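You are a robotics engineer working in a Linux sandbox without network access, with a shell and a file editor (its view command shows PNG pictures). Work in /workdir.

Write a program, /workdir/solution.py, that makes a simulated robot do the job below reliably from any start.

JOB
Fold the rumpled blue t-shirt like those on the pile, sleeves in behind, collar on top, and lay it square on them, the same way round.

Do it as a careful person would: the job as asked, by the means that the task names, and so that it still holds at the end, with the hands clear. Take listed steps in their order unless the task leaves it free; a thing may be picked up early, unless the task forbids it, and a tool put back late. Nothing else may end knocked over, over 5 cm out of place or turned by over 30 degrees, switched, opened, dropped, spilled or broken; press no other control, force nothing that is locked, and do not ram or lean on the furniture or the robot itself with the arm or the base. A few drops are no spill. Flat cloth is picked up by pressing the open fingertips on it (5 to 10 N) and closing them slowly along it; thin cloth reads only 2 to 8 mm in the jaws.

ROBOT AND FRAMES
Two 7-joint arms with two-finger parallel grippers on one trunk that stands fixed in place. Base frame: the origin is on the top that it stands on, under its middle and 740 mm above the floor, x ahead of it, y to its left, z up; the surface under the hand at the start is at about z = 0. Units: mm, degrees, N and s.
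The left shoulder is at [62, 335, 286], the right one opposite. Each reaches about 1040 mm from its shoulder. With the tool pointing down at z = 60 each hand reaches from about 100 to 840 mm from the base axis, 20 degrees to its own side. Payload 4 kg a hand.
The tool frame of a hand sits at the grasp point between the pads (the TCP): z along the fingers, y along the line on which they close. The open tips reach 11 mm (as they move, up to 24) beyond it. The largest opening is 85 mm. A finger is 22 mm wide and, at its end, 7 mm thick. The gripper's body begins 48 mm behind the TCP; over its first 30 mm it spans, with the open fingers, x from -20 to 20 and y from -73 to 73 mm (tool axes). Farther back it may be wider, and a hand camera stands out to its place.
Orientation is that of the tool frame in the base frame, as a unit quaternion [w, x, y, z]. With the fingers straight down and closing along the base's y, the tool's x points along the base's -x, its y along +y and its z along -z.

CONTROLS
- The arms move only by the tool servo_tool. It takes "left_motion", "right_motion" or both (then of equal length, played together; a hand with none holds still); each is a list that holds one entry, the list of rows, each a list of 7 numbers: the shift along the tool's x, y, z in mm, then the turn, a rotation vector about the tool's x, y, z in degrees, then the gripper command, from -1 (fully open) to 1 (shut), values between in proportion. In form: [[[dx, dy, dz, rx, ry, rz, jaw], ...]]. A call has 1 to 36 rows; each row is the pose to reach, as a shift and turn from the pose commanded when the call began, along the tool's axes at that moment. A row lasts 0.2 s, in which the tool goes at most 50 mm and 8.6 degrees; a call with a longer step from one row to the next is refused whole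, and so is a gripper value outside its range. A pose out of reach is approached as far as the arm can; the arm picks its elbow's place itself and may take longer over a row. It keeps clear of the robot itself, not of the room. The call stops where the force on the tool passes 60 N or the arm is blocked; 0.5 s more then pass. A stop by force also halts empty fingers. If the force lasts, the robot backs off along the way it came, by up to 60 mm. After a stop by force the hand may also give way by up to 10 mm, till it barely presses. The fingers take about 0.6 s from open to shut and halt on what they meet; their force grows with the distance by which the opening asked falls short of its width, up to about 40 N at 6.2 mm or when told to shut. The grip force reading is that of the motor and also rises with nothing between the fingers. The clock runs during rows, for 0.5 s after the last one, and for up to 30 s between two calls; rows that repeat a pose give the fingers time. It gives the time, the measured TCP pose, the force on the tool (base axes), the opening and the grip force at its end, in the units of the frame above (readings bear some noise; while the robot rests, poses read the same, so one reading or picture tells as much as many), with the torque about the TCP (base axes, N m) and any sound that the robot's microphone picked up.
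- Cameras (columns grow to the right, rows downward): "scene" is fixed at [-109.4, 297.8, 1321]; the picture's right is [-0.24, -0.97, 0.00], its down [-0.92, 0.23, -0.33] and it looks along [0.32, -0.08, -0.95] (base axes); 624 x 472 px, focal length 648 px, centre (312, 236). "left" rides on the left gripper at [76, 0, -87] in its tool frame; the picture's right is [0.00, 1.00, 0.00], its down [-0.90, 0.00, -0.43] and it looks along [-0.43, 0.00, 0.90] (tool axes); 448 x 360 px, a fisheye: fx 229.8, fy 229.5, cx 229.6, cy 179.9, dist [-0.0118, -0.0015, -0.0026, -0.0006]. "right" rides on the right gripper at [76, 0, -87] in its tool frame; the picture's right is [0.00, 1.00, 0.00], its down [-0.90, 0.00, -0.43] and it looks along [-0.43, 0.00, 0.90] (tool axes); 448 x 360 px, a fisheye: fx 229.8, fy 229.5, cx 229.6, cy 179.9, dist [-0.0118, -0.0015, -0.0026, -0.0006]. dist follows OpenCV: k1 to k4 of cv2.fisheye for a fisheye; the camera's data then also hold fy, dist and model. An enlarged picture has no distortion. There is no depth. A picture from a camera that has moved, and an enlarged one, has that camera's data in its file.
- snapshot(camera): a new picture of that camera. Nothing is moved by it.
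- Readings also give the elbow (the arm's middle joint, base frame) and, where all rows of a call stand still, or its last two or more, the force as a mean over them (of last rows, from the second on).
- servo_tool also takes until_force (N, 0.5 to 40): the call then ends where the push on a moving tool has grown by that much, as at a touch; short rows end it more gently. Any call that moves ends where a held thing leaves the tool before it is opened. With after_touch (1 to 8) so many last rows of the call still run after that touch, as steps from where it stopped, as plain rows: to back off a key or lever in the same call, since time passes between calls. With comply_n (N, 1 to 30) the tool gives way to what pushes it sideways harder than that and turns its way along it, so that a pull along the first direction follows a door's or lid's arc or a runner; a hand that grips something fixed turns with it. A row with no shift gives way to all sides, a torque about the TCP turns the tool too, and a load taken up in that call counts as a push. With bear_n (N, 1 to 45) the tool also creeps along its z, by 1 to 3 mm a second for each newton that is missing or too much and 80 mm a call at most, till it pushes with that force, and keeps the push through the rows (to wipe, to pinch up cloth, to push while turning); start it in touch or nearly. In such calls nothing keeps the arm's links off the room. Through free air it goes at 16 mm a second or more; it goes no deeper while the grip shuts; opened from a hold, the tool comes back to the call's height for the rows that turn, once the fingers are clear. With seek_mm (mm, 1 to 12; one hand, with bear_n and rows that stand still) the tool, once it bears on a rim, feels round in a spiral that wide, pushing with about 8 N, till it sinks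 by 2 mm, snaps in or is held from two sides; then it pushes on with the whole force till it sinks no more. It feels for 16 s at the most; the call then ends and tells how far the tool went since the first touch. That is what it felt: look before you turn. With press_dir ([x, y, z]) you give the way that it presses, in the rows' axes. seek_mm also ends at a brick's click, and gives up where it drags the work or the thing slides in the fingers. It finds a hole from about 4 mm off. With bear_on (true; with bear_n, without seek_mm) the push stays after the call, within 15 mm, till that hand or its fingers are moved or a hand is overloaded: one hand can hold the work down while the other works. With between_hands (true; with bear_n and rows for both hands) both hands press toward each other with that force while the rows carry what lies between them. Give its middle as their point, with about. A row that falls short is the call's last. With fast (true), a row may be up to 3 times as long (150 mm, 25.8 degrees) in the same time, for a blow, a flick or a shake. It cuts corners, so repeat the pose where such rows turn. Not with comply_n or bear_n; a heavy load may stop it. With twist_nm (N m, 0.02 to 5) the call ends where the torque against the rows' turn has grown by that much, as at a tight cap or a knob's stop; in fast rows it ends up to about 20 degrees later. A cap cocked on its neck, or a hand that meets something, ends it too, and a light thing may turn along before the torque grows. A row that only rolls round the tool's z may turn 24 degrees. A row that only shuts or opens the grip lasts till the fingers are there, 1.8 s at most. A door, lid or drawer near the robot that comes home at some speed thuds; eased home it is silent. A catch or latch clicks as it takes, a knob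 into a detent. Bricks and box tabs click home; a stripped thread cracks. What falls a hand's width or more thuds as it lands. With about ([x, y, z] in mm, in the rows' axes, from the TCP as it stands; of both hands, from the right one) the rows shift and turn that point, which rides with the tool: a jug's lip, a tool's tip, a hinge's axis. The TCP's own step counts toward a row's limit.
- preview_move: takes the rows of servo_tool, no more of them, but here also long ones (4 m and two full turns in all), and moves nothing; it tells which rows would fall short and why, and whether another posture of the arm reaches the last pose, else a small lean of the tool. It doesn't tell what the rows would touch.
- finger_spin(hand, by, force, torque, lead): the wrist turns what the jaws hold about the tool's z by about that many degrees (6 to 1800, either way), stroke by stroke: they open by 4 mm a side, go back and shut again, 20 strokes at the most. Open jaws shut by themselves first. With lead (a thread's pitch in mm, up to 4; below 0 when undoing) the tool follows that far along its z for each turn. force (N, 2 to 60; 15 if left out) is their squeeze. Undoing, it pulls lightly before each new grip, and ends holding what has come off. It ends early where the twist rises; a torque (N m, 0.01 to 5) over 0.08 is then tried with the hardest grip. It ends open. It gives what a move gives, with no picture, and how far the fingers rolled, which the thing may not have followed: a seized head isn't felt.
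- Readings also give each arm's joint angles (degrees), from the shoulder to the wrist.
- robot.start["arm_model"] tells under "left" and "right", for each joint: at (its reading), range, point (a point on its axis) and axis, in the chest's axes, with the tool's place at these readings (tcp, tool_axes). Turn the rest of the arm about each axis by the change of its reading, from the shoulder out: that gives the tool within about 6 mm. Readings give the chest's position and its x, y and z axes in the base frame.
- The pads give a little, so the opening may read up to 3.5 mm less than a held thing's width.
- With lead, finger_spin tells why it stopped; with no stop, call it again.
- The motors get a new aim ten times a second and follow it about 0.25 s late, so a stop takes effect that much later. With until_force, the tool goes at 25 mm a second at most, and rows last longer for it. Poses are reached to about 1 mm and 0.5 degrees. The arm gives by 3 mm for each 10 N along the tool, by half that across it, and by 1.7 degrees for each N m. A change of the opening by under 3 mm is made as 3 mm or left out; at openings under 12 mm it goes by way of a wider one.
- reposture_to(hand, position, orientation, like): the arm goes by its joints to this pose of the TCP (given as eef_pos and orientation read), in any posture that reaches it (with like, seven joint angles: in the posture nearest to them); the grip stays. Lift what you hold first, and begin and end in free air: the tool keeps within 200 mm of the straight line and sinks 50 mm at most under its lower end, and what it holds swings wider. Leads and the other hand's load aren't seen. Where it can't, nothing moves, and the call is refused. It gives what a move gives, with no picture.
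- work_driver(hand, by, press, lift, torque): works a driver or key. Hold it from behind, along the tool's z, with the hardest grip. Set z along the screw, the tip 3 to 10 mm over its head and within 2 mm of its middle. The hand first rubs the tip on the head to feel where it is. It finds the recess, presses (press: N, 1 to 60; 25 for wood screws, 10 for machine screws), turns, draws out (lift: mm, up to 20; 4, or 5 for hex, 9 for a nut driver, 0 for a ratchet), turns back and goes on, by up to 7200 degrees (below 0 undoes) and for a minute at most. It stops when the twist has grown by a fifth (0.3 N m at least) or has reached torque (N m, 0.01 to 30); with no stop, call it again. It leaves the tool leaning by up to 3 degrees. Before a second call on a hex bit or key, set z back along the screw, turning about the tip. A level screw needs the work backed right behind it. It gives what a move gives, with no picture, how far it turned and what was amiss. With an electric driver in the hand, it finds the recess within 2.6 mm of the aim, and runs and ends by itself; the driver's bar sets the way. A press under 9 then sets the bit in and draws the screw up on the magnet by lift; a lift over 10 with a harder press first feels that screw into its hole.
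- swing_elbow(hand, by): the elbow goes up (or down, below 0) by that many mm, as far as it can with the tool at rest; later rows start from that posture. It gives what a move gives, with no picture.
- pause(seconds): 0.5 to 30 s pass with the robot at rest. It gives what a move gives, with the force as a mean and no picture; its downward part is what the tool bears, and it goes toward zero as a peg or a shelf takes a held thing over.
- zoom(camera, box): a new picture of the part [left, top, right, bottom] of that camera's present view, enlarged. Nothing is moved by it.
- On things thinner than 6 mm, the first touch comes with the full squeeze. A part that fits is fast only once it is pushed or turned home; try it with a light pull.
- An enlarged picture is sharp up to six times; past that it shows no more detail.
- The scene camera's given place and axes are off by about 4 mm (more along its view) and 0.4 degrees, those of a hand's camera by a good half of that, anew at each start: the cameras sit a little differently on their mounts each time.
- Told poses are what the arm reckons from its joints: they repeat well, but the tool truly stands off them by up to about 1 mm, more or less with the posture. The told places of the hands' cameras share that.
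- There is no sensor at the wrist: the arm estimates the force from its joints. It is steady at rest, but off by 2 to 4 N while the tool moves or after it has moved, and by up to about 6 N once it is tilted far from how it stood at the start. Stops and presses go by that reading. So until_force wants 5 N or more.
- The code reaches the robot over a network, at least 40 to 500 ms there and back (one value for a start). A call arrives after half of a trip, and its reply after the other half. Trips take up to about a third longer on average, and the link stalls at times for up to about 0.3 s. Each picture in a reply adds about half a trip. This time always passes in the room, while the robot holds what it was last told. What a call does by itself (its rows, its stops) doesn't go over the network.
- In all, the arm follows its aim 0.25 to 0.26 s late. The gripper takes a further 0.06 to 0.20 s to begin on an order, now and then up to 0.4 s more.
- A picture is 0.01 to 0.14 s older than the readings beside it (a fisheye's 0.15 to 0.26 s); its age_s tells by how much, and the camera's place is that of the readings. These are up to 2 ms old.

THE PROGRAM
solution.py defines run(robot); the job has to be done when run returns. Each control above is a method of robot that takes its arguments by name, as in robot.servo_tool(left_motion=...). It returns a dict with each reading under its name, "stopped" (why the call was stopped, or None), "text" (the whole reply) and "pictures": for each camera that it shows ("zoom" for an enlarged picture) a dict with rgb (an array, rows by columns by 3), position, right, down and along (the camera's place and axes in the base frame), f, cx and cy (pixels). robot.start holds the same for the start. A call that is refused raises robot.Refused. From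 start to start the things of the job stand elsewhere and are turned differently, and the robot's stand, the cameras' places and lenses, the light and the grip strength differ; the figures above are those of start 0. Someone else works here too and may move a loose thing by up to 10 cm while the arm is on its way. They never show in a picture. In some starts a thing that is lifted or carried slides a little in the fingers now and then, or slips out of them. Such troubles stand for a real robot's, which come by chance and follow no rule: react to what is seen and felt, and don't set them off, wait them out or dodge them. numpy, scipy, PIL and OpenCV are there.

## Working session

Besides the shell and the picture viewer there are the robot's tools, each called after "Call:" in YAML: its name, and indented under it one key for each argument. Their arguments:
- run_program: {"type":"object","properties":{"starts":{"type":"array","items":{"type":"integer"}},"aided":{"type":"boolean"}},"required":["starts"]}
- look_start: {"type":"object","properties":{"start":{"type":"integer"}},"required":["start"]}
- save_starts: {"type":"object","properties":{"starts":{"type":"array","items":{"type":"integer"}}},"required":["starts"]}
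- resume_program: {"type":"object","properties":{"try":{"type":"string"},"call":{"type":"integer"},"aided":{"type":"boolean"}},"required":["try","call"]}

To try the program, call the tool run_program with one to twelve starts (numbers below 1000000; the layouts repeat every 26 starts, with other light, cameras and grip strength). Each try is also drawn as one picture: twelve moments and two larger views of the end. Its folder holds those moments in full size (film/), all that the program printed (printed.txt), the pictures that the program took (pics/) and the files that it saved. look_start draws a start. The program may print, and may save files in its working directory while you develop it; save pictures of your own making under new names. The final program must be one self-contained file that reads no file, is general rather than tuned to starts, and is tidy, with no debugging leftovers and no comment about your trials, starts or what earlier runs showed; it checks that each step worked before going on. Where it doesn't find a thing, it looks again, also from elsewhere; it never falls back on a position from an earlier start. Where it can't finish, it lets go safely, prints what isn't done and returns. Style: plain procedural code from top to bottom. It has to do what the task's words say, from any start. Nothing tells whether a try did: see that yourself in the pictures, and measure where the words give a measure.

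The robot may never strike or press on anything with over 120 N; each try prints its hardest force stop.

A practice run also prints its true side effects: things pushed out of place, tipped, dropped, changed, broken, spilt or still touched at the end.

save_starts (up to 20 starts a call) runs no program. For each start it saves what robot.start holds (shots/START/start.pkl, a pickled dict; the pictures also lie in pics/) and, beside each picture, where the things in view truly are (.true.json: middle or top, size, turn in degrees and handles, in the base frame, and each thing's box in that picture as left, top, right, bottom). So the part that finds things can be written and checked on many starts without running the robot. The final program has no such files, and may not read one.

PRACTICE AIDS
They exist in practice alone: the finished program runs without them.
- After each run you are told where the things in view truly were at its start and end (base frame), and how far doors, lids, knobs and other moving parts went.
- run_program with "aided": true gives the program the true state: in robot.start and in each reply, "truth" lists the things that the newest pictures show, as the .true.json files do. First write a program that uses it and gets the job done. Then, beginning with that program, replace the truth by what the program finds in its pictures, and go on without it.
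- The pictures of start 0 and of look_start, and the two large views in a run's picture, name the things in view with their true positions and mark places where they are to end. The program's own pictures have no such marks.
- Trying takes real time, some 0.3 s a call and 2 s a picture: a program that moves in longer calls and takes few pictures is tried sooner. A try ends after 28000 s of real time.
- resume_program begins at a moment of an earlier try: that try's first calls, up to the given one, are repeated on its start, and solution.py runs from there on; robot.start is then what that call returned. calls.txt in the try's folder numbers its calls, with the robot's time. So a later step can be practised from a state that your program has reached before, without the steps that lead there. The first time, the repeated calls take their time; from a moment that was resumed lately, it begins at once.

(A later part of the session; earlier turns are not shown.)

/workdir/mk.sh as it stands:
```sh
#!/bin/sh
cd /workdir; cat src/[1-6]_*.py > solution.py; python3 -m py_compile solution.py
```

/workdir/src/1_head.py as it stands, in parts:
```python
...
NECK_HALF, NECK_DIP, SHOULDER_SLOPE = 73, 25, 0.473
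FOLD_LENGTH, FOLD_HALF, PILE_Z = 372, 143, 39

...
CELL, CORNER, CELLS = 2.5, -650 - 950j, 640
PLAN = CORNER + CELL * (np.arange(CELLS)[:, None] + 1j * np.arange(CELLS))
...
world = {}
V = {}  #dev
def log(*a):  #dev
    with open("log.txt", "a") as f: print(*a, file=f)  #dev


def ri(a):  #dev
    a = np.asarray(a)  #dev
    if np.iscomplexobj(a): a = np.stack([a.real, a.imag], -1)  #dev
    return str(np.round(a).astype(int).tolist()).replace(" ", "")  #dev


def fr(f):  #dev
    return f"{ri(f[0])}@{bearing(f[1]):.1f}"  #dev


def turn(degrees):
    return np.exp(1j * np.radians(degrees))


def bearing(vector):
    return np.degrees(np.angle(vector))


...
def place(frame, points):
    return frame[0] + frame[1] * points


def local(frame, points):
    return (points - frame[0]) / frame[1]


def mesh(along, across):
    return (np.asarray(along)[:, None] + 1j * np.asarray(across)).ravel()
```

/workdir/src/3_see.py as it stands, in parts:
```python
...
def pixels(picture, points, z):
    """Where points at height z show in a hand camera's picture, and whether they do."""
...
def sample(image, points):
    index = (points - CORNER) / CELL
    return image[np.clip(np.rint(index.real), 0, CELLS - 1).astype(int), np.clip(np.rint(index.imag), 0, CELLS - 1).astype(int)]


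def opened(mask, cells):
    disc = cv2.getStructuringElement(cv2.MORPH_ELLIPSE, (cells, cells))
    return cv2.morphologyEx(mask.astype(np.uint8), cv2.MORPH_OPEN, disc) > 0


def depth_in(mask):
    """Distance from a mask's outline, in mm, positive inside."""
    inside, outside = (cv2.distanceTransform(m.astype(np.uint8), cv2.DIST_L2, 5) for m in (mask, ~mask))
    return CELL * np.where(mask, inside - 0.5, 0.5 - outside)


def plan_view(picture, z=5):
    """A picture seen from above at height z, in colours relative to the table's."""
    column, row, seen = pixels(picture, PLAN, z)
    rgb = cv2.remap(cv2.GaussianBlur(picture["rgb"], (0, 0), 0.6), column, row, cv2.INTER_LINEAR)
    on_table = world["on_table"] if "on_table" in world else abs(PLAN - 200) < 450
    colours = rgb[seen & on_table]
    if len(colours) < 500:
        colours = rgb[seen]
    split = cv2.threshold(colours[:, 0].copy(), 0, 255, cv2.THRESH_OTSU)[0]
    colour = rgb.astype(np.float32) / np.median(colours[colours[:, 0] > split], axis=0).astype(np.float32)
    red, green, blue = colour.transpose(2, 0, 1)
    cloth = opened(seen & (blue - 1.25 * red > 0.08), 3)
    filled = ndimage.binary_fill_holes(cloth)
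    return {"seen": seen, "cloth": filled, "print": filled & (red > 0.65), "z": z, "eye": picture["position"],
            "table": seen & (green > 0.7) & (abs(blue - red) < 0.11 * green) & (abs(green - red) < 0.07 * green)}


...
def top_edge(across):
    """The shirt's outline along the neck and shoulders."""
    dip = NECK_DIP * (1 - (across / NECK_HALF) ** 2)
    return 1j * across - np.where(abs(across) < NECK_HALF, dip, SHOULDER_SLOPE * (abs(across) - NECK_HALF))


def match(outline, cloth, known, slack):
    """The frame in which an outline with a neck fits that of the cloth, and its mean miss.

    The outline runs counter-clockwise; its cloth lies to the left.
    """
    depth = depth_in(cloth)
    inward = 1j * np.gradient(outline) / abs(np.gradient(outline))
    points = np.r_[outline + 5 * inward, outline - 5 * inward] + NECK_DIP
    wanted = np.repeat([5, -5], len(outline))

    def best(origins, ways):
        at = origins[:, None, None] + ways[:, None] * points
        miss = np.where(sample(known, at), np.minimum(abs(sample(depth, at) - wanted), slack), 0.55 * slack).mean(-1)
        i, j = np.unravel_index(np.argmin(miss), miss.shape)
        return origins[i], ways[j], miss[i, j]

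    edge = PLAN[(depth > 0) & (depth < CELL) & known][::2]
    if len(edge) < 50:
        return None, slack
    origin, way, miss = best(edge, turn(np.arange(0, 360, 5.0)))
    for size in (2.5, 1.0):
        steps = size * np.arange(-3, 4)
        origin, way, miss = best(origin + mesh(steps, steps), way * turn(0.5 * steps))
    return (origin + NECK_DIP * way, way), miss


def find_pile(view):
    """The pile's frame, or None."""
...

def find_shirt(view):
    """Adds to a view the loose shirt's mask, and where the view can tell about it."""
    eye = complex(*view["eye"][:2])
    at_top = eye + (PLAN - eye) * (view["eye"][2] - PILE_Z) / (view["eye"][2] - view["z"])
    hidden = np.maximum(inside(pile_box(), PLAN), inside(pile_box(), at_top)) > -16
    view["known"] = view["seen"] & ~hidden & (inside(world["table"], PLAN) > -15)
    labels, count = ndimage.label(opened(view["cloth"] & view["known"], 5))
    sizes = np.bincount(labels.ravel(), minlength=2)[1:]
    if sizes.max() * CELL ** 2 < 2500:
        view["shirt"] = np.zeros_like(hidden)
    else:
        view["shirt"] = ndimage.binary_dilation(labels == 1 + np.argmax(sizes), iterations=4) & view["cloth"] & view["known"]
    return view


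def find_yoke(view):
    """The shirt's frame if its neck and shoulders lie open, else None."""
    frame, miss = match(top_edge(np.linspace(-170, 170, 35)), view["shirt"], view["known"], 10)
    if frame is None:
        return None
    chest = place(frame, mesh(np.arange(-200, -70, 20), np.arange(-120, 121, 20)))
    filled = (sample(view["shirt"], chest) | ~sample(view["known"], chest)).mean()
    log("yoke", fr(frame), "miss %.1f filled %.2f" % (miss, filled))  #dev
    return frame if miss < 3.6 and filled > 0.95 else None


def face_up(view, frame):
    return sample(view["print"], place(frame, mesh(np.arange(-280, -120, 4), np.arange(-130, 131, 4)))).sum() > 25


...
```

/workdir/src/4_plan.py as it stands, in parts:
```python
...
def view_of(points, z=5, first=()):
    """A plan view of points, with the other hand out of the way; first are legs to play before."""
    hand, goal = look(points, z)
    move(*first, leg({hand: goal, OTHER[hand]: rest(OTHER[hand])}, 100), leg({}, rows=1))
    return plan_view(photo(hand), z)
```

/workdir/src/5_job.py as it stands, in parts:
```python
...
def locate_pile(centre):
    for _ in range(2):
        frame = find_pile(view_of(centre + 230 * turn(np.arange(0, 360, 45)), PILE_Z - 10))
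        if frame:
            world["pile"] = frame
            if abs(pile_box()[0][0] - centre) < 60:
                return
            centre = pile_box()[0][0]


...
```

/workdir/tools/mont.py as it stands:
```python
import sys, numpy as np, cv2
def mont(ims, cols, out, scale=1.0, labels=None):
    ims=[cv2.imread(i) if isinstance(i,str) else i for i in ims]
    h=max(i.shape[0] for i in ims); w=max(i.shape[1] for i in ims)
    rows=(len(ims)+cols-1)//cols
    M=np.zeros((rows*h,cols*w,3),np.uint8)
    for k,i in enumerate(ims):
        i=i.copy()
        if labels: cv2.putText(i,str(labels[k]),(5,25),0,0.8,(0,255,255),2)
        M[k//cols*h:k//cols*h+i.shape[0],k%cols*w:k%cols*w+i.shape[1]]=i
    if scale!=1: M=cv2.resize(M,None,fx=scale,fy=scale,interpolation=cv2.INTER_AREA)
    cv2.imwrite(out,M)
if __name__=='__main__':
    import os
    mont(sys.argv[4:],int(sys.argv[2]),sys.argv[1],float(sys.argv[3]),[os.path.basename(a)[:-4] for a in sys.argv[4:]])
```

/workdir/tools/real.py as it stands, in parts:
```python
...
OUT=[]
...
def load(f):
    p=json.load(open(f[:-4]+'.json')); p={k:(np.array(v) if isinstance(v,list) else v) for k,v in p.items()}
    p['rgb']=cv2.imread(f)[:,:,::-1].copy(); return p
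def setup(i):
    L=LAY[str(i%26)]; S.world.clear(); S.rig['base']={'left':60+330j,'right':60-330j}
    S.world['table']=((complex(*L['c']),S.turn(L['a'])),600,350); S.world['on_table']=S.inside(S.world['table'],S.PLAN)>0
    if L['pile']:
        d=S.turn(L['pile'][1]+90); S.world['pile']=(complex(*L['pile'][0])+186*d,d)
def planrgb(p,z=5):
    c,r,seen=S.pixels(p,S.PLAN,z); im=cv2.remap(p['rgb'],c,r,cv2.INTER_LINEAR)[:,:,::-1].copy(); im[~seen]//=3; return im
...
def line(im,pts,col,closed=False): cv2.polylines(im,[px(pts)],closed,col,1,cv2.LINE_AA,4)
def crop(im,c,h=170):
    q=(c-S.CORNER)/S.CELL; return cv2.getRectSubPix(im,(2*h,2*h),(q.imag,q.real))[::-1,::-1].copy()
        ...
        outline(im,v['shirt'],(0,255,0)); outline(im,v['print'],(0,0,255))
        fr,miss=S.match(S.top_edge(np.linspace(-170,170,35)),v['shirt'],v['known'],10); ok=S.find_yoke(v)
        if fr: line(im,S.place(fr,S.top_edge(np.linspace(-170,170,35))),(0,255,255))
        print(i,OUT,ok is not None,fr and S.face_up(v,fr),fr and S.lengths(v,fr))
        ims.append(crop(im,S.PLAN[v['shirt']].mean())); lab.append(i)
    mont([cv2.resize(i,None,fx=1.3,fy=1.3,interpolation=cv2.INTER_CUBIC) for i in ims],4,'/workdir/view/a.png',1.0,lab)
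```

View /workdir/view/a.png

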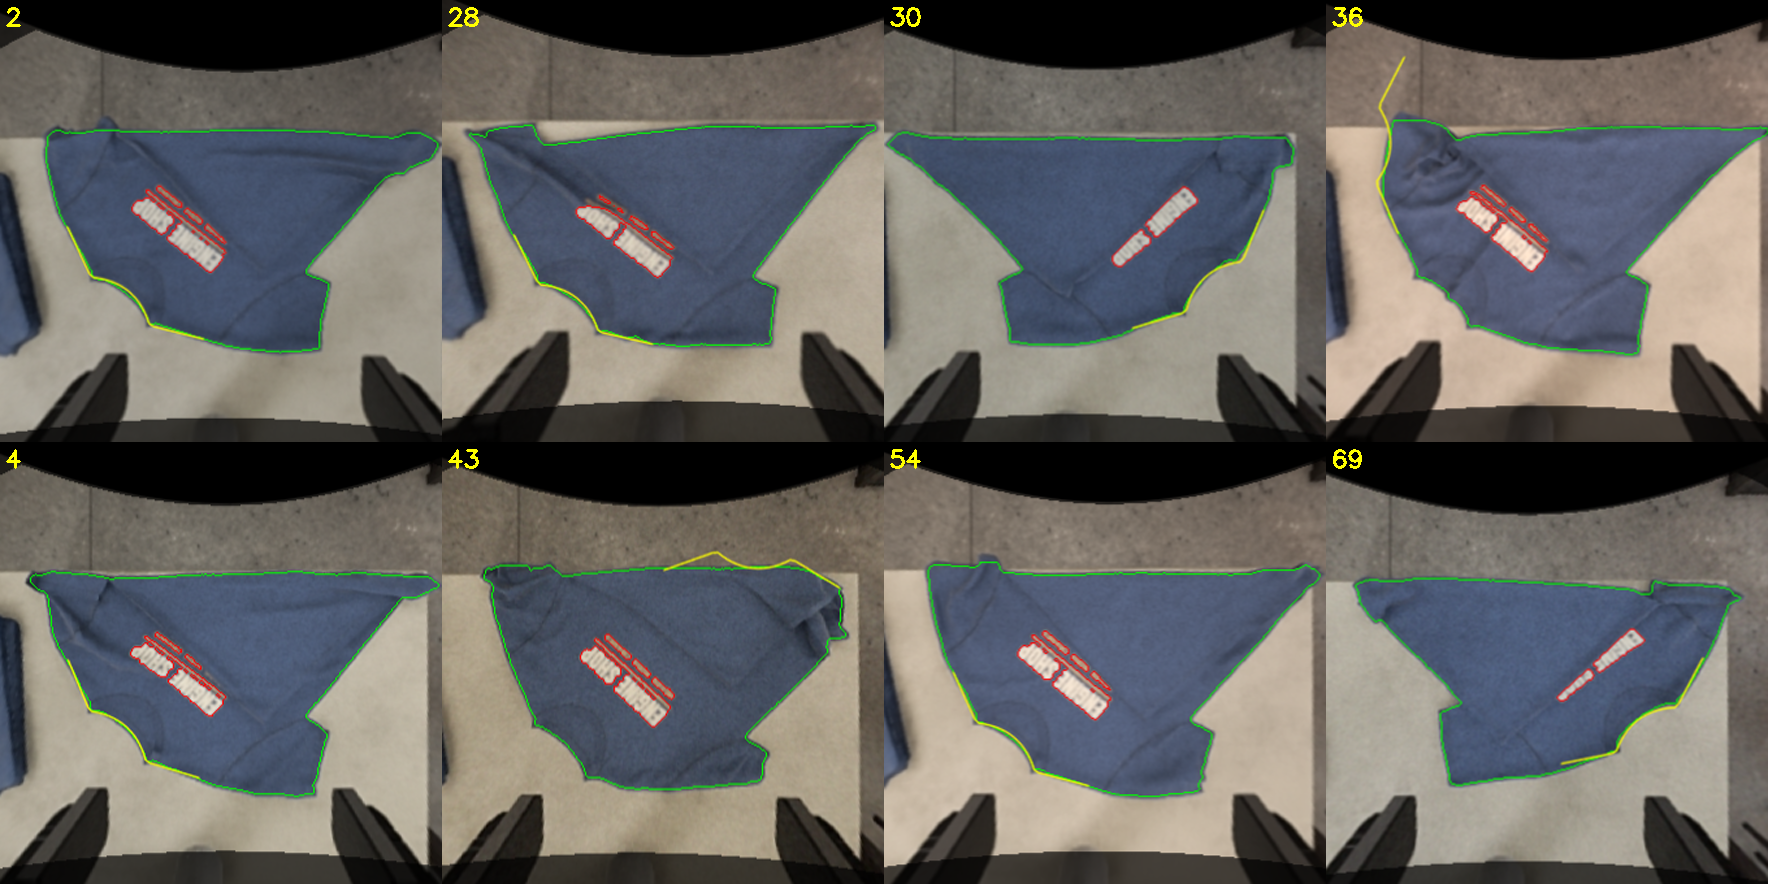

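```bash
cd /workdir; python3 - <<'E'
import re
s=open('src/3_see.py').read()
a=s.index('def find_yoke'); b=s.index('def face_up')
s=s[:a]+'''def outline_of(mask):
    """The outline of a mask, counter-clockwise, with a point every CELL."""
    cells = max(cv2.findContours(mask.astype(np.uint8), cv2.RETR_EXTERNAL, cv2.CHAIN_APPROX_NONE)[0], key=len)[::-1, 0]
    points = CORNER + CELL * (ndimage.gaussian_filter1d(cells.astype(float), 1.2, axis=0, mode="wrap") @ [1j, 1])
    if (points.conj() * np.roll(points, -1)).imag.sum() < 0:
        points = points[::-1]
    run = np.cumsum(abs(points - np.roll(points, 1)))
    return np.interp(np.arange(0, run[-1], CELL), run, points, period=run[-1])


def find_yoke(view):
    """The shirt's frame and the edges of its shoulders from the neck outward, if they lie open."""
    if not view["shirt"].any():
        return None, None
    outline = outline_of(view["shirt"])
    first, count = (a.ravel()[:, None] for a in np.meshgrid(np.arange(len(outline)), np.arange(52, 69)))
    neck = outline[np.rint(first + count * np.linspace(0, 1, 15)).astype(int) % len(outline)]
    edges = outline[np.array([first - np.arange(44), first + count + np.arange(44)]) % len(outline)]
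    chord = neck[:, -1:] - neck[:, :1]
    frame = (neck[:, :1] + neck[:, -1:]) / 2, chord / (abs(chord) + 1e-6) / 1j + 1e-9
    neck, bow = local(frame, neck), 1 - np.linspace(-1, 1, 15) ** 2
    dip = -neck.real @ bow / (bow @ bow)
    miss = abs(neck.real + dip[:, None] * bow).mean(1) + 0.25 * abs(dip - 21) + 0.06 * abs(abs(chord[:, 0]) - 2 * NECK_HALF)
    for side, edge in zip((-1, 1), local(frame, edges)):
        run = edge[:, 30] - edge[:, 0] + 1e-6
        miss += 0.5 * abs(((edge[:, :31] - edge[:, :1]) / run[:, None]).imag).mean(1) * abs(run) + 0.05 * abs(side * bearing(run) - 115)
    clear = depth_in(view["known"]) > 4
    miss += 6 * (~sample(clear, np.c_[place(frame, neck), edges[0, :, :30], edges[1, :, :30]])).mean(1)
    printed = PLAN[opened(view["print"] & view["shirt"], 2)]
    if len(printed) > 150:
        miss += np.minimum(0.03 * abs(local(frame, printed.mean())[:, 0] + 170), 4) - 1.5
    i = np.argmin(miss)
    frame = frame[0][i, 0], frame[1][i, 0]
    chest = place(frame, mesh(np.arange(-200, -70, 20), np.arange(-120, 121, 20)))
    filled = (sample(view["shirt"], chest) | ~sample(view["known"], chest)).mean()
    far = abs(first[:, 0] - first[i, 0]) > 15  #dev
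    log("yoke", fr(frame), "miss %.1f next %.1f filled %.2f dip %.0f chord %.0f" % (miss[i], miss[far].min(), filled, dip[i], abs(chord[i, 0])), ri(local(frame, edges[:, i, 30])), len(printed) and ri(local(frame, printed.mean())))  #dev
    V["last"] = frame, edges[:, i]  #dev
    return (frame, edges[:, i]) if miss[i] < 6 and filled > 0.9 else (None, None)


'''+s[b:]
open('src/3_see.py','w').write(s)
s=open('tools/real.py').read()
a=s.index("        fr,miss=S.match"); b=s.index("        print(i,OUT")
s=s[:a]+"        ok=S.find_yoke(v)[0]; fr,ed=S.V['last']\n        for e in ed: line(im,e,(0,255,255))\n"+s[b:]
s=s.replace("fx=1.3,fy=1.3","fx=1,fy=1")
open('tools/real.py','w').write(s)
E
./mk.sh; F=$(for d in runs/007_*; do ls $d/pics/*_right.png | tail -1; done); python3 tools/real.py $F
```

```text
10 ['yoke [408,-231]@44.1 miss 13.7 next 13.7 filled 0.81 dip -1 chord 129 [[-45,-119],[-65,101]] 0'] False False [186 255 150]
17 ['yoke [448,-366]@160.9 miss 6.0 next 9.6 filled 0.97 dip 32 chord 143 [[-31,-135],[-29,138]] [-99,4]'] False False [153 212 253]
2 ['yoke [328,-155]@140.8 miss 2.1 next 8.9 filled 1.00 dip 16 chord 139 [[-29,-138],[-30,138]] [-178,0]'] True True [312 424 519]
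28 ['yoke [289,-155]@140.5 miss 2.4 next 8.1 filled 1.00 dip 16 chord 147 [[-28,-142],[-37,137]] [-175,2]'] True True [318 450 519]
30 ['yoke [352,-605]@-135.6 miss 2.8 next 7.1 filled 1.00 dip 16 chord 145 [[-32,-139],[-19,145]] [-156,7]'] True True [519 398 261]
36 ['yoke [308,-161]@136.3 miss 3.7 next 9.0 filled 1.00 dip 14 chord 136 [[-28,-136],[-33,134]] [-180,-10]'] True True [317 461 519]
4 ['yoke [327,-173]@137.4 miss 1.3 next 8.1 filled 1.00 dip 18 chord 143 [[-28,-141],[-28,140]] [-164,5]'] True True [292 424 519]
43 ['yoke [298,-198]@134.9 miss 2.9 next 8.7 filled 1.00 dip 14 chord 136 [[-29,-135],[-33,133]] [-185,-5]'] True True [364 498 519]
54 ['yoke [304,-181]@140.5 miss 1.6 next 8.4 filled 1.00 dip 16 chord 140 [[-32,-136],[-27,139]] [-177,1]'] True True [316 428 519]
56 ['yoke [450,-92]@125.8 miss 8.4 next 8.6 filled 0.96 dip -0 chord 147 [[1,-149],[-1,149]] 0'] False False [150 348 519]
62 ['yoke [516,-54]@-69.4 miss 9.2 next 10.5 filled 1.00 dip -3 chord 144 [[-17,-145],[-16,145]] 0'] False True [150 150 150]
69 ['yoke [360,-606]@-141.7 miss 2.1 next 8.9 filled 1.00 dip 22 chord 152 [[-23,-147],[-22,147]] [-148,18]'] True True [469 355 234]
```

View /workdir/view/a.png

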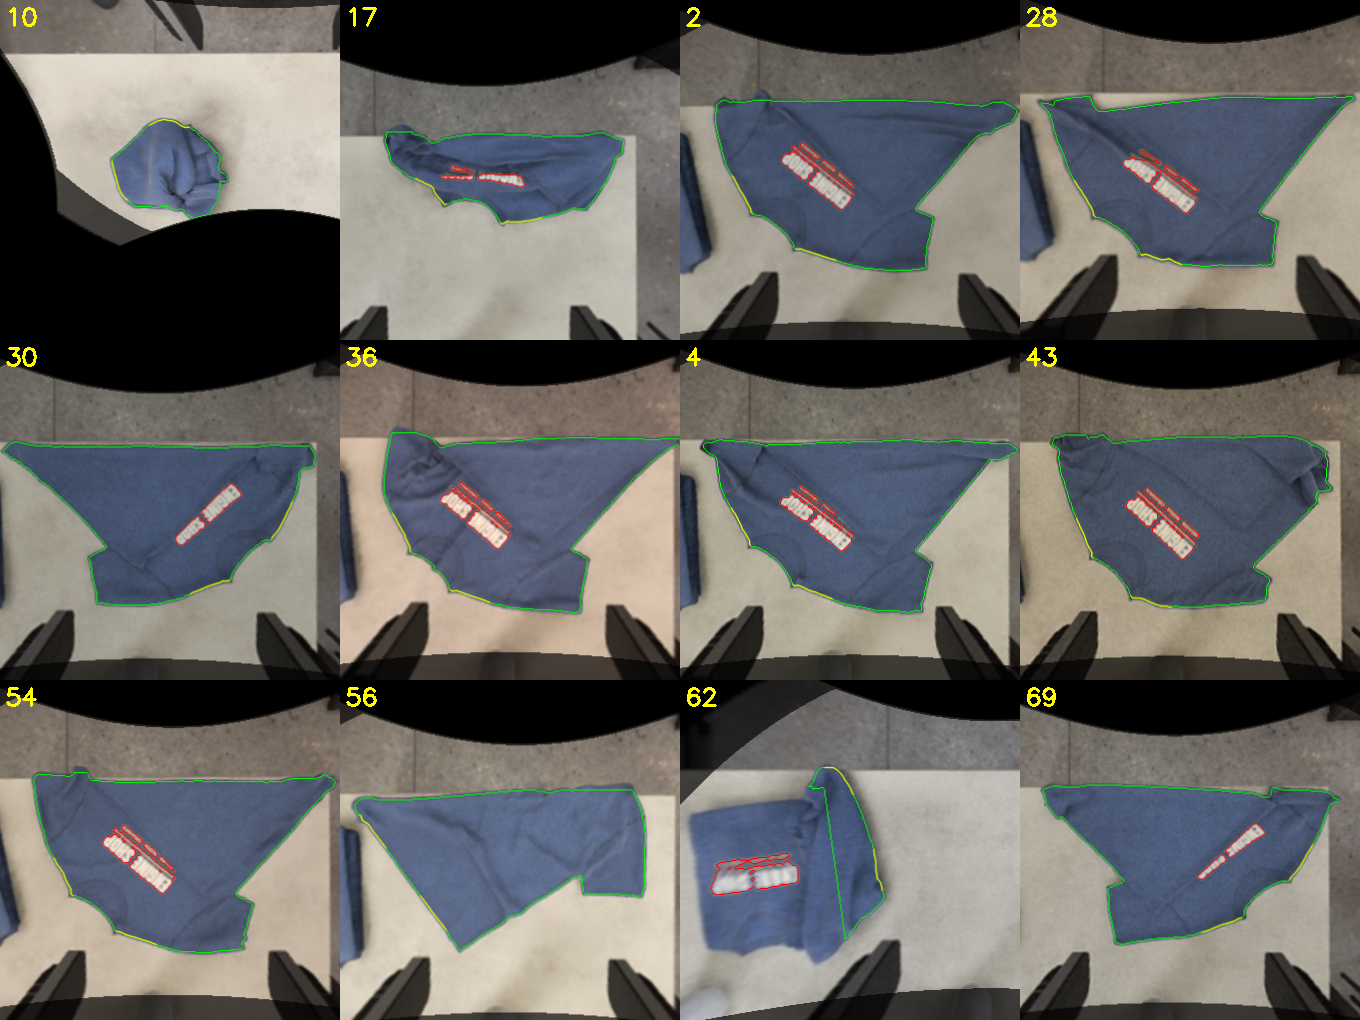

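```bash
cd /workdir; sed -i 's/0.25 \* abs(dip - 21)/0.25 * abs(dip - 19)/; s/if miss\[i\] < 6 and filled/if miss[i] < 6.4 and filled/' src/3_see.py; ./mk.sh; cat > /tmp/t.py <<'E'
import sys; sys.path[:0]=['/workdir/tools']
from real import *
ims=[];lab=[]
fs=sorted(glob.glob('/workdir/shots/*/pics/*_left.png')+glob.glob('/workdir/shots/*/pics/*_right.png')+glob.glob('/workdir/runs/00[25]*/pics/*_left.png')+glob.glob('/workdir/runs/00[25]*/pics/*_right.png')+glob.glob('/workdir/runs/007*/pics/009_left.png'))
import re
for f in fs:
    i=int(re.search(r'(shots/|start)(\d+)',f).group(2)); setup(i)
    if 'pile' not in S.world: continue
    p=load(f); P=S.world['pile']; seen=S.pixels(p,S.place(P,S.mesh(np.linspace(0,-372,8),np.linspace(-143,143,6))),30)[2].mean()
    if seen<0.9: continue
    OUT.clear(); v=S.plan_view(p,29); fr=S.find_pile(v); im=planrgb(p,29); outline(im,v['cloth'],(0,255,0))
    box=np.array([-33-143j,-73j,73j,-33+143j,-372+143j,-372-143j]); line(im,S.place(P,box),(0,0,255),True)
    if fr: line(im,S.place(fr,box),(0,255,255),True)
    print(f[9:],OUT,fr and (S.ri(S.local(P,S.place(fr,-186))+186),round(S.bearing(fr[1]/P[1]),1)))
    ims.append(crop(im,S.place(P,-186),120)); lab.append(i)
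mont(ims[:24],6,'/workdir/view/a.png',1.0,lab)
E
python3 /tmp/t.py
```

```text
runs/002_start1/pics/000_right.png ['pile [291,-25]@21.5 miss 6.5'] None
runs/005_start10/pics/019_right.png ['pile [203,149]@-172.0 miss 6.8'] ('[-8,1]', np.float64(0.0))
runs/005_start10/pics/022_right.png ['pile [203,147]@-171.8 miss 6.7'] ('[-8,2]', np.float64(0.3))
runs/005_start10/pics/024_right.png ['pile [203,150]@-172.2 miss 6.7'] ('[-8,1]', np.float64(-0.2))
runs/005_start17/pics/019_right.png ['pile [194,126]@-167.0 miss 7.8'] None
runs/005_start17/pics/022_right.png ['pile [193,128]@-168.0 miss 7.8'] None
runs/005_start17/pics/025_right.png ['pile [193,128]@-168.0 miss 7.4'] ('[-2,15]', np.float64(1.0))
runs/005_start2/pics/000_left.png ['pile [402,-354]@25.7 miss 6.8'] None
runs/005_start2/pics/019_right.png ['pile [722,334]@0.0 miss 7.8'] None
runs/005_start2/pics/022_right.png ['pile [212,116]@-167.5 miss 7.5'] None
runs/005_start2/pics/024_right.png ['pile [717,336]@0.7 miss 7.9'] None
runs/005_start4/pics/019_right.png ['pile [206,131]@-175.2 miss 7.5'] None
runs/005_start4/pics/022_right.png ['pile [206,132]@-175.2 miss 7.5'] None
runs/005_start4/pics/024_right.png ['pile [599,149]@0.7 miss 6.6'] ('[-35,10]', np.float64(175.8))
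runs/007_start10/pics/009_left.png ['pile [407,-120]@136.2 miss 7.6'] None
runs/007_start17/pics/009_left.png ['pile [351,-179]@149.5 miss 6.9'] None
runs/007_start2/pics/009_left.png ['pile [376,-163]@122.2 miss 7.7'] None
runs/007_start28/pics/009_left.png ['pile [216,118]@-165.2 miss 7.6'] None
runs/007_start36/pics/009_left.png ['pile [577,202]@8.0 miss 6.9'] ('[-14,0]', np.float64(180.0))
runs/007_start4/pics/009_left.png ['pile [375,-184]@149.3 miss 7.5'] None
runs/007_start43/pics/009_left.png ['pile [357,-186]@149.8 miss 7.2'] None
runs/007_start54/pics/009_left.png ['pile [378,-176]@144.8 miss 7.5'] None
runs/007_start56/pics/009_left.png ['pile [579,167]@4.0 miss 7.3'] ('[-17,2]', np.float64(179.0))
runs/007_start62/pics/009_left.png ['pile [275,-280]@163.0 miss 6.9'] None
shots/1/pics/000_right.png ['pile [293,-27]@21.5 miss 6.5'] None
shots/11/pics/000_left.png ['pile [300,-514]@-146.2 miss 5.6'] ('[-12,10]', np.float64(178.8))
shots/11/pics/000_right.png ['pile [233,-193]@-45.3 miss 7.2'] None
shots/12/pics/000_left.png ['pile [347,-502]@-141.3 miss 6.0'] ('[-17,1]', np.float64(178.8))
shots/12/pics/000_right.png ['pile [359,-509]@-139.3 miss 8.4'] None
shots/13/pics/000_right.png ['pile [245,-26]@22.2 miss 6.7'] None
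shots/16/pics/000_left.png ['pile [641,-283]@43.7 miss 5.4'] ('[6,0]', np.float64(-1.3))
shots/16/pics/000_right.png ['pile [218,-52]@32.8 miss 6.2'] None
shots/18/pics/000_left.png ['pile [305,-497]@-23.0 miss 8.0'] None
shots/18/pics/000_right.png ['pile [297,-68]@16.2 miss 7.1'] None
shots/19/pics/000_right.png ['pile [318,-31]@16.5 miss 6.5'] None
shots/2/pics/000_left.png ['pile [402,-354]@25.7 miss 6.8'] None
shots/20/pics/000_right.png ['pile [547,-273]@58.8 miss 8.2'] None
shots/22/pics/000_left.png ['pile [545,-210]@66.5 miss 5.3'] ('[8,-1]', np.float64(-0.5))
shots/22/pics/000_right.png ['pile [528,-226]@66.0 miss 7.4'] ('[-13,10]', np.float64(-1.0))
shots/25/pics/000_left.png ['pile [357,-606]@-126.8 miss 6.6'] ('[0,10]', np.float64(179.2))
shots/25/pics/000_right.png ['pile [164,-286]@-76.0 miss 7.2'] None
shots/6/pics/000_left.png ['pile [545,-209]@57.0 miss 4.9'] ('[5,0]', np.float64(-0.0))
shots/6/pics/000_right.png ['pile [205,-238]@-51.0 miss 7.0'] None
shots/62/pics/000_left.png ['pile [569,195]@8.0 miss 7.2'] ('[-5,7]', np.float64(180.0))
shots/69/pics/000_left.png ['pile [197,136]@-168.2 miss 7.1'] ('[-8,9]', np.float64(0.8))
shots/7/pics/000_right.png ['pile [297,-9]@23.2 miss 6.5'] None
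shots/8/pics/000_right.png ['pile [299,-176]@-47.5 miss 6.8'] None
```

View /workdir/view/a.png

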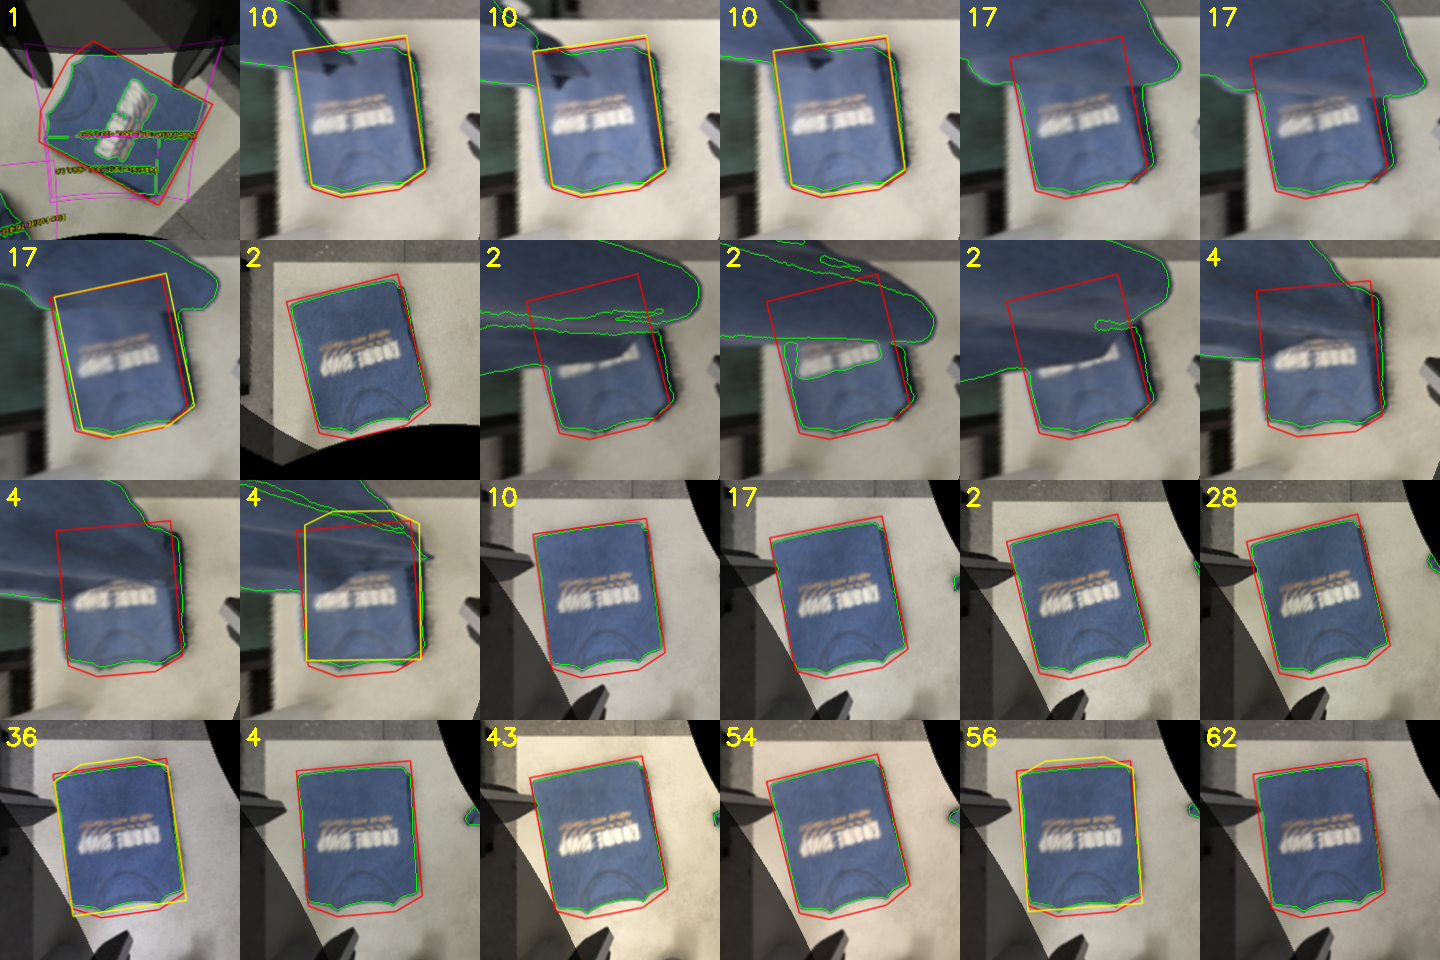

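```bash
cd /workdir; cat > /tmp/t.py <<'E'
import sys; sys.path[:0]=['/workdir/tools']
from real import *
import re
ims=[];lab=[]
for f in ['runs/007_start10/pics/009_left.png','runs/007_start43/pics/009_left.png','runs/007_start4/pics/009_left.png','shots/6/pics/000_left.png','shots/16/pics/000_left.png','shots/22/pics/000_left.png','shots/12/pics/000_left.png','shots/11/pics/000_left.png']:
    i=int(re.search(r'(shots/|start)(\d+)',f).group(2)); setup(i); p=load(f); P=S.world['pile']
    g=np.arange(30,-410,-1.)[:,None]+1j*np.arange(190,-190,-1.)
    c,r,seen=S.pixels(p,S.place(P,g),36); im=cv2.remap(p['rgb'],c,r,cv2.INTER_CUBIC)[:,:,::-1].copy()
    cv2.rectangle(im,(190-143,30),(190+143,402),(0,0,255),1); ims.append(im); lab.append(f"{i} {S.ri(S.local(P,complex(*p['position'][:2])))} {p['position'][2]:.0f}")
mont(ims,4,'/workdir/view/a.png',1.0,lab)
E
python3 /tmp/t.py; cat shots/6/pics/000_left.true.json | head -c 1800
```

```text
{"time_s": 0.0, "things": [{"name": "blue t-shirt", "centre": [136.0, -112.0, 45.0], "corners": [[150.0, -221.0, 1.0], [294.0, -134.0, 2.0], [153.0, 33.0, 1.0], [35.0, -97.0, 86.0]], "top_z": 133.0, "own_corners": [[129.0, -122.0, 55.0], [218.0, -139.0, 1.0], [150.0, -135.0, 1.0], [190.0, 2.0, 1.0]], "lies_open": 0.13, "neck": [156.0, -79.0, 4.0], "box": [94, -73, 279, 53]}, {"name": "folded blue t-shirt", "centre": [441.0, -369.0, 29.0], "size": [286.0, 372.0, 20.0], "yaw": -33.0, "tilt": 0, "foot_top_z": [20.0, 39.0], "box": [24, 8, 176, 198]}, {"name": "folded blue t-shirt", "centre": [441.0, -350.0, 9.0], "size": [286.0, 372.0, 20.0], "yaw": -35.0, "tilt": 0, "foot_top_z": [-4.0, 22.0], "box": [40, 9, 181, 180]}]}
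```

View /workdir/view/a.png

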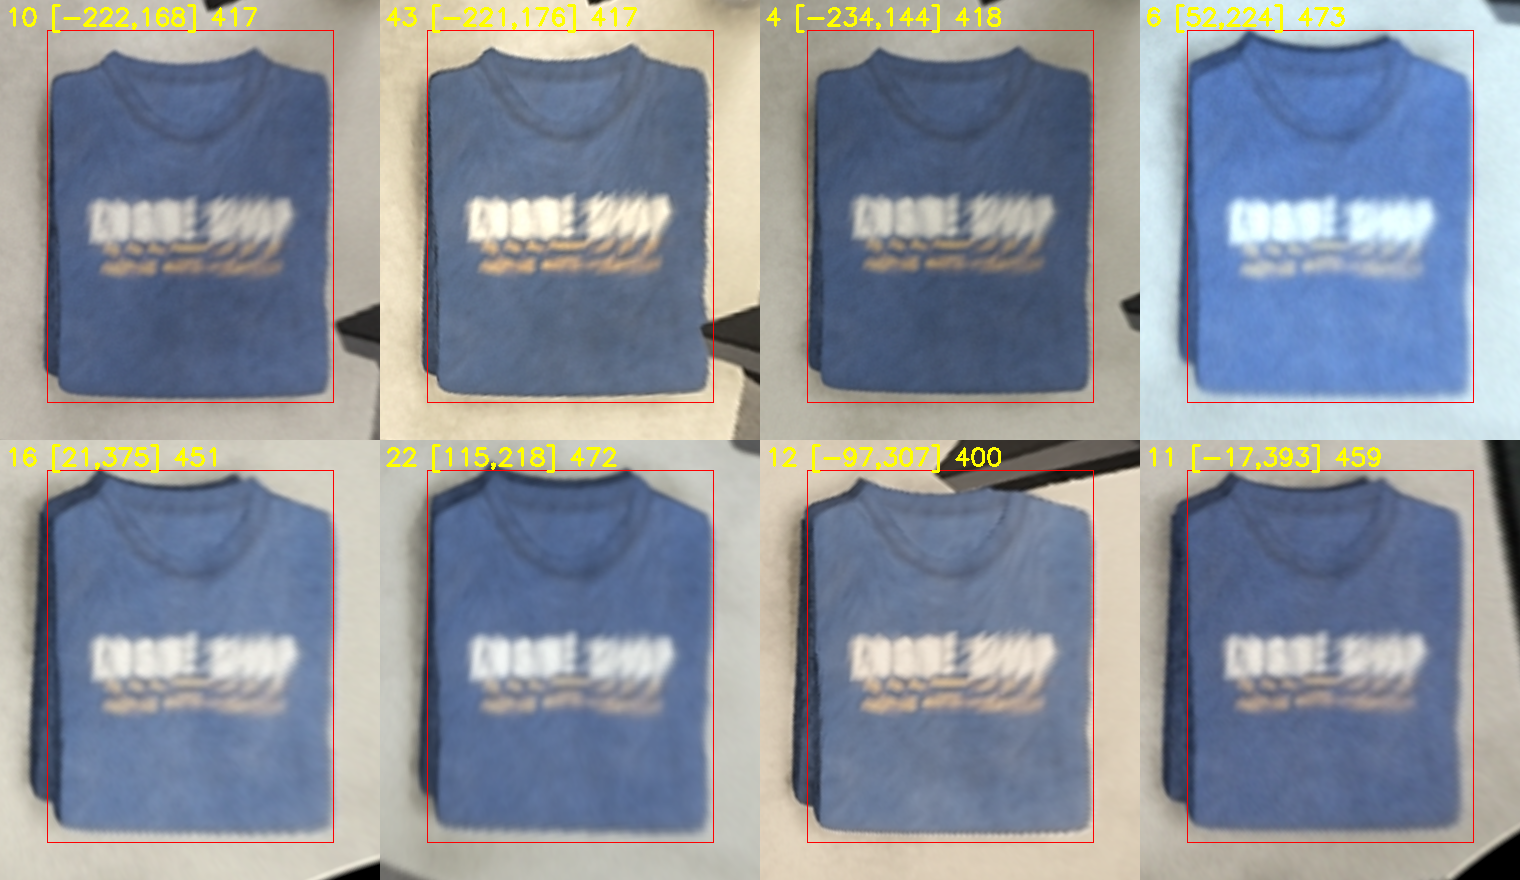

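```bash
cd /workdir; python3 - <<'E'
s=open('src/3_see.py').read()
a=s.index('def match('); b=s.index('def find_shirt')
s=s[:a]+'''def find_pile(view, centre):
    """The frame of a folded shirt whose print lies near centre, or None."""
    printed = PLAN[opened(view["print"], 2) & (abs(PLAN - centre) < 190)]
    if len(printed) < 300:
        return None
    side, back = np.linspace(-125, 125, 21), np.linspace(-70, -320, 9)
    outline = np.r_[top_edge(side) - 6, back + 139j, 4 - FOLD_LENGTH + 1j * side[::-2], back[::-1] - 139j] + FOLD_LENGTH / 2
    band, depth = mesh([-42, -48, -54], side[3:-3]), depth_in(view["cloth"])
    centre, way = printed.mean(), 1
    for size, angles in ((6, np.arange(0, 360, 4.0)), (2.5, np.arange(-4, 4.1)), (1, np.arange(-1.2, 1.3, 0.3))):
        steps = size * np.arange(-4, 5)
        frames = (centre + mesh(steps, steps))[:, None, None], (way * turn(angles))[:, None]
        at = place(frames, outline)
        miss = np.where(sample(view["seen"], at), np.minimum(abs(sample(depth, at)), 12), 6).mean(-1)
        way_round = (sample(view["red"], place(frames, band)) - sample(view["red"], place(frames, -band))).mean(-1)
        i, j = np.unravel_index(np.argmin(miss + 3 * (way_round < 0)), miss.shape)
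        centre, way = frames[0][i, 0, 0], frames[1][j, 0]
    log("pile", fr((centre, way)), "miss %.1f %.2f" % (miss[i, j], way_round[i, j]))  #dev
    return (centre + FOLD_LENGTH / 2 * way, way) if miss[i, j] < 5.5 else None


'''+s[b:]
s=s.replace('"print": filled & (red > 0.65), "z": z,','"print": filled & (red > 0.65), "red": red, "z": z,')
open('src/3_see.py','w').write(s)
s=open('src/1_head.py').read()
s=s.replace("FOLD_LENGTH, FOLD_HALF, PILE_Z = 372, 143, 39","FOLD_LENGTH, FOLD_HALF, PILE_Z = 364, 142, 39")
open('src/1_head.py','w').write(s)
s=open('src/5_job.py').read()
s=s.replace("frame = find_pile(view_of(centre + 230 * turn(np.arange(0, 360, 45)), PILE_Z - 10))","frame = find_pile(view_of(centre + 230 * turn(np.arange(0, 360, 45)), PILE_Z - 5), centre)")
open('src/5_job.py','w').write(s)
E
./mk.sh; cat > /tmp/t.py <<'E'
import sys; sys.path[:0]=['/workdir/tools']
from real import *
ims=[];lab=[]
fs=sorted(glob.glob('/workdir/shots/*/pics/*_left.png')+glob.glob('/workdir/shots/*/pics/*_right.png')+glob.glob('/workdir/runs/007*/pics/009_left.png'))
import re
for f in fs:
    i=int(re.search(r'(shots/|start)(\d+)',f).group(2)); setup(i)
    if 'pile' not in S.world: continue
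    p=load(f); P=S.world['pile']; seen=S.pixels(p,S.place(P,S.mesh(np.linspace(0,-372,8),np.linspace(-143,143,6))),30)[2].mean()
    if seen<0.9: continue
    OUT.clear(); v=S.plan_view(p,34); fr=S.find_pile(v,S.place(P,-150)); im=planrgb(p,34); outline(im,v['cloth'],(0,255,0)); outline(im,v['print'],(255,0,255))
    box=np.array([-33-143j,-73j,73j,-33+143j,-364+143j,-364-143j]); line(im,S.place(P,box-4),(0,0,255),True)
    if fr: line(im,S.place(fr,box),(0,255,255),True)
    print(f[9:],OUT,fr and (S.ri(S.local(P,S.place(fr,-182))+186),float(round(S.bearing(fr[1]/P[1]),1))))
    ims.append(crop(im,S.place(P,-186),100)); lab.append(i)
mont(ims,8,'/workdir/view/a.png',1.0,lab)
E
python3 /tmp/t.py
```

```text
runs/007_start10/pics/009_left.png ['pile [381,174]@-172.7 miss 3.4 0.25'] ('[-2,2]', -0.7)
runs/007_start17/pics/009_left.png ['pile [367,179]@-169.1 miss 3.2 0.22'] ('[3,1]', -0.1)
runs/007_start2/pics/009_left.png ['pile [384,166]@-166.3 miss 3.6 0.23'] ('[-1,3]', -0.3)
runs/007_start28/pics/009_left.png ['pile [384,163]@-166.4 miss 3.6 0.23'] ('[1,6]', -0.4)
runs/007_start36/pics/009_left.png ['pile [380,173]@-172.3 miss 3.3 0.24'] ('[0,2]', -0.3)
runs/007_start4/pics/009_left.png ['pile [376,154]@-175.6 miss 3.8 0.26'] ('[1,0]', -0.6)
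runs/007_start43/pics/009_left.png ['pile [369,177]@-169.0 miss 3.3 0.24'] ('[1,4]', 0.0)
runs/007_start54/pics/009_left.png ['pile [383,164]@-166.1 miss 3.4 0.24'] ('[1,5]', -0.1)
runs/007_start56/pics/009_left.png ['pile [378,149]@-175.7 miss 3.2 0.25'] ('[0,5]', -0.7)
runs/007_start62/pics/009_left.png ['pile [378,169]@-172.4 miss 3.6 0.24'] ('[2,6]', -0.4)
shots/1/pics/000_right.png ['pile [495,-449]@61.4 miss 3.9 0.24'] ('[0,3]', -0.6)
shots/11/pics/000_left.png ['pile [470,-397]@36.0 miss 4.6 0.25'] ('[7,13]', 1.0)
shots/11/pics/000_right.png ['pile [468,-411]@34.9 miss 5.2 0.28'] ('[-2,3]', -0.1)
shots/12/pics/000_left.png ['pile [504,-367]@39.7 miss 4.4 0.24'] ('[4,7]', -0.3)
shots/12/pics/000_right.png ['pile [501,-378]@39.9 miss 4.6 0.20'] ('[-5,1]', -0.1)
shots/13/pics/000_right.png ['pile [504,-368]@40.3 miss 4.1 0.24'] ('[-2,1]', 1.3)
shots/16/pics/000_left.png ['pile [500,-405]@44.3 miss 5.1 0.26'] ('[5,8]', -0.7)
shots/16/pics/000_right.png ['pile [499,-418]@44.4 miss 3.9 0.25'] ('[-4,0]', -0.6)
shots/18/pics/000_left.png [] None
shots/18/pics/000_right.png ['pile [455,-442]@61.3 miss 5.2 0.24'] ('[-9,9]', -0.7)
shots/19/pics/000_right.png ['pile [481,-386]@-147.4 miss 5.9 0.06'] None
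shots/2/pics/000_left.png ['pile [383,163]@-167.0 miss 3.3 0.21'] ('[2,6]', -1.0)
shots/20/pics/000_right.png ['pile [463,-433]@61.2 miss 6.1 0.05'] None
shots/22/pics/000_left.png ['pile [467,-381]@64.7 miss 4.0 0.28'] ('[6,2]', -2.3)
shots/22/pics/000_right.png ['pile [463,-389]@66.7 miss 4.0 0.27'] ('[-3,3]', -0.3)
shots/25/pics/000_left.png ['pile [471,-443]@54.0 miss 4.1 0.25'] ('[13,16]', 0.0)
shots/25/pics/000_right.png ['pile [474,-465]@53.3 miss 4.1 0.29'] ('[-3,1]', -0.7)
shots/6/pics/000_left.png ['pile [438,-367]@55.1 miss 4.1 0.28'] ('[0,3]', -1.9)
shots/6/pics/000_right.png ['pile [437,-374]@56.4 miss 4.1 0.26'] ('[-6,1]', -0.6)
shots/62/pics/000_left.png ['pile [377,167]@-173.3 miss 3.4 0.16'] ('[3,8]', -1.3)
shots/69/pics/000_left.png ['pile [367,169]@-169.4 miss 3.5 0.21'] ('[5,11]', -0.4)
shots/7/pics/000_right.png ['pile [493,-415]@33.8 miss 4.2 0.28'] ('[-2,-3]', -0.2)
shots/8/pics/000_right.png ['pile [456,-515]@47.7 miss 5.5 0.24'] None
```

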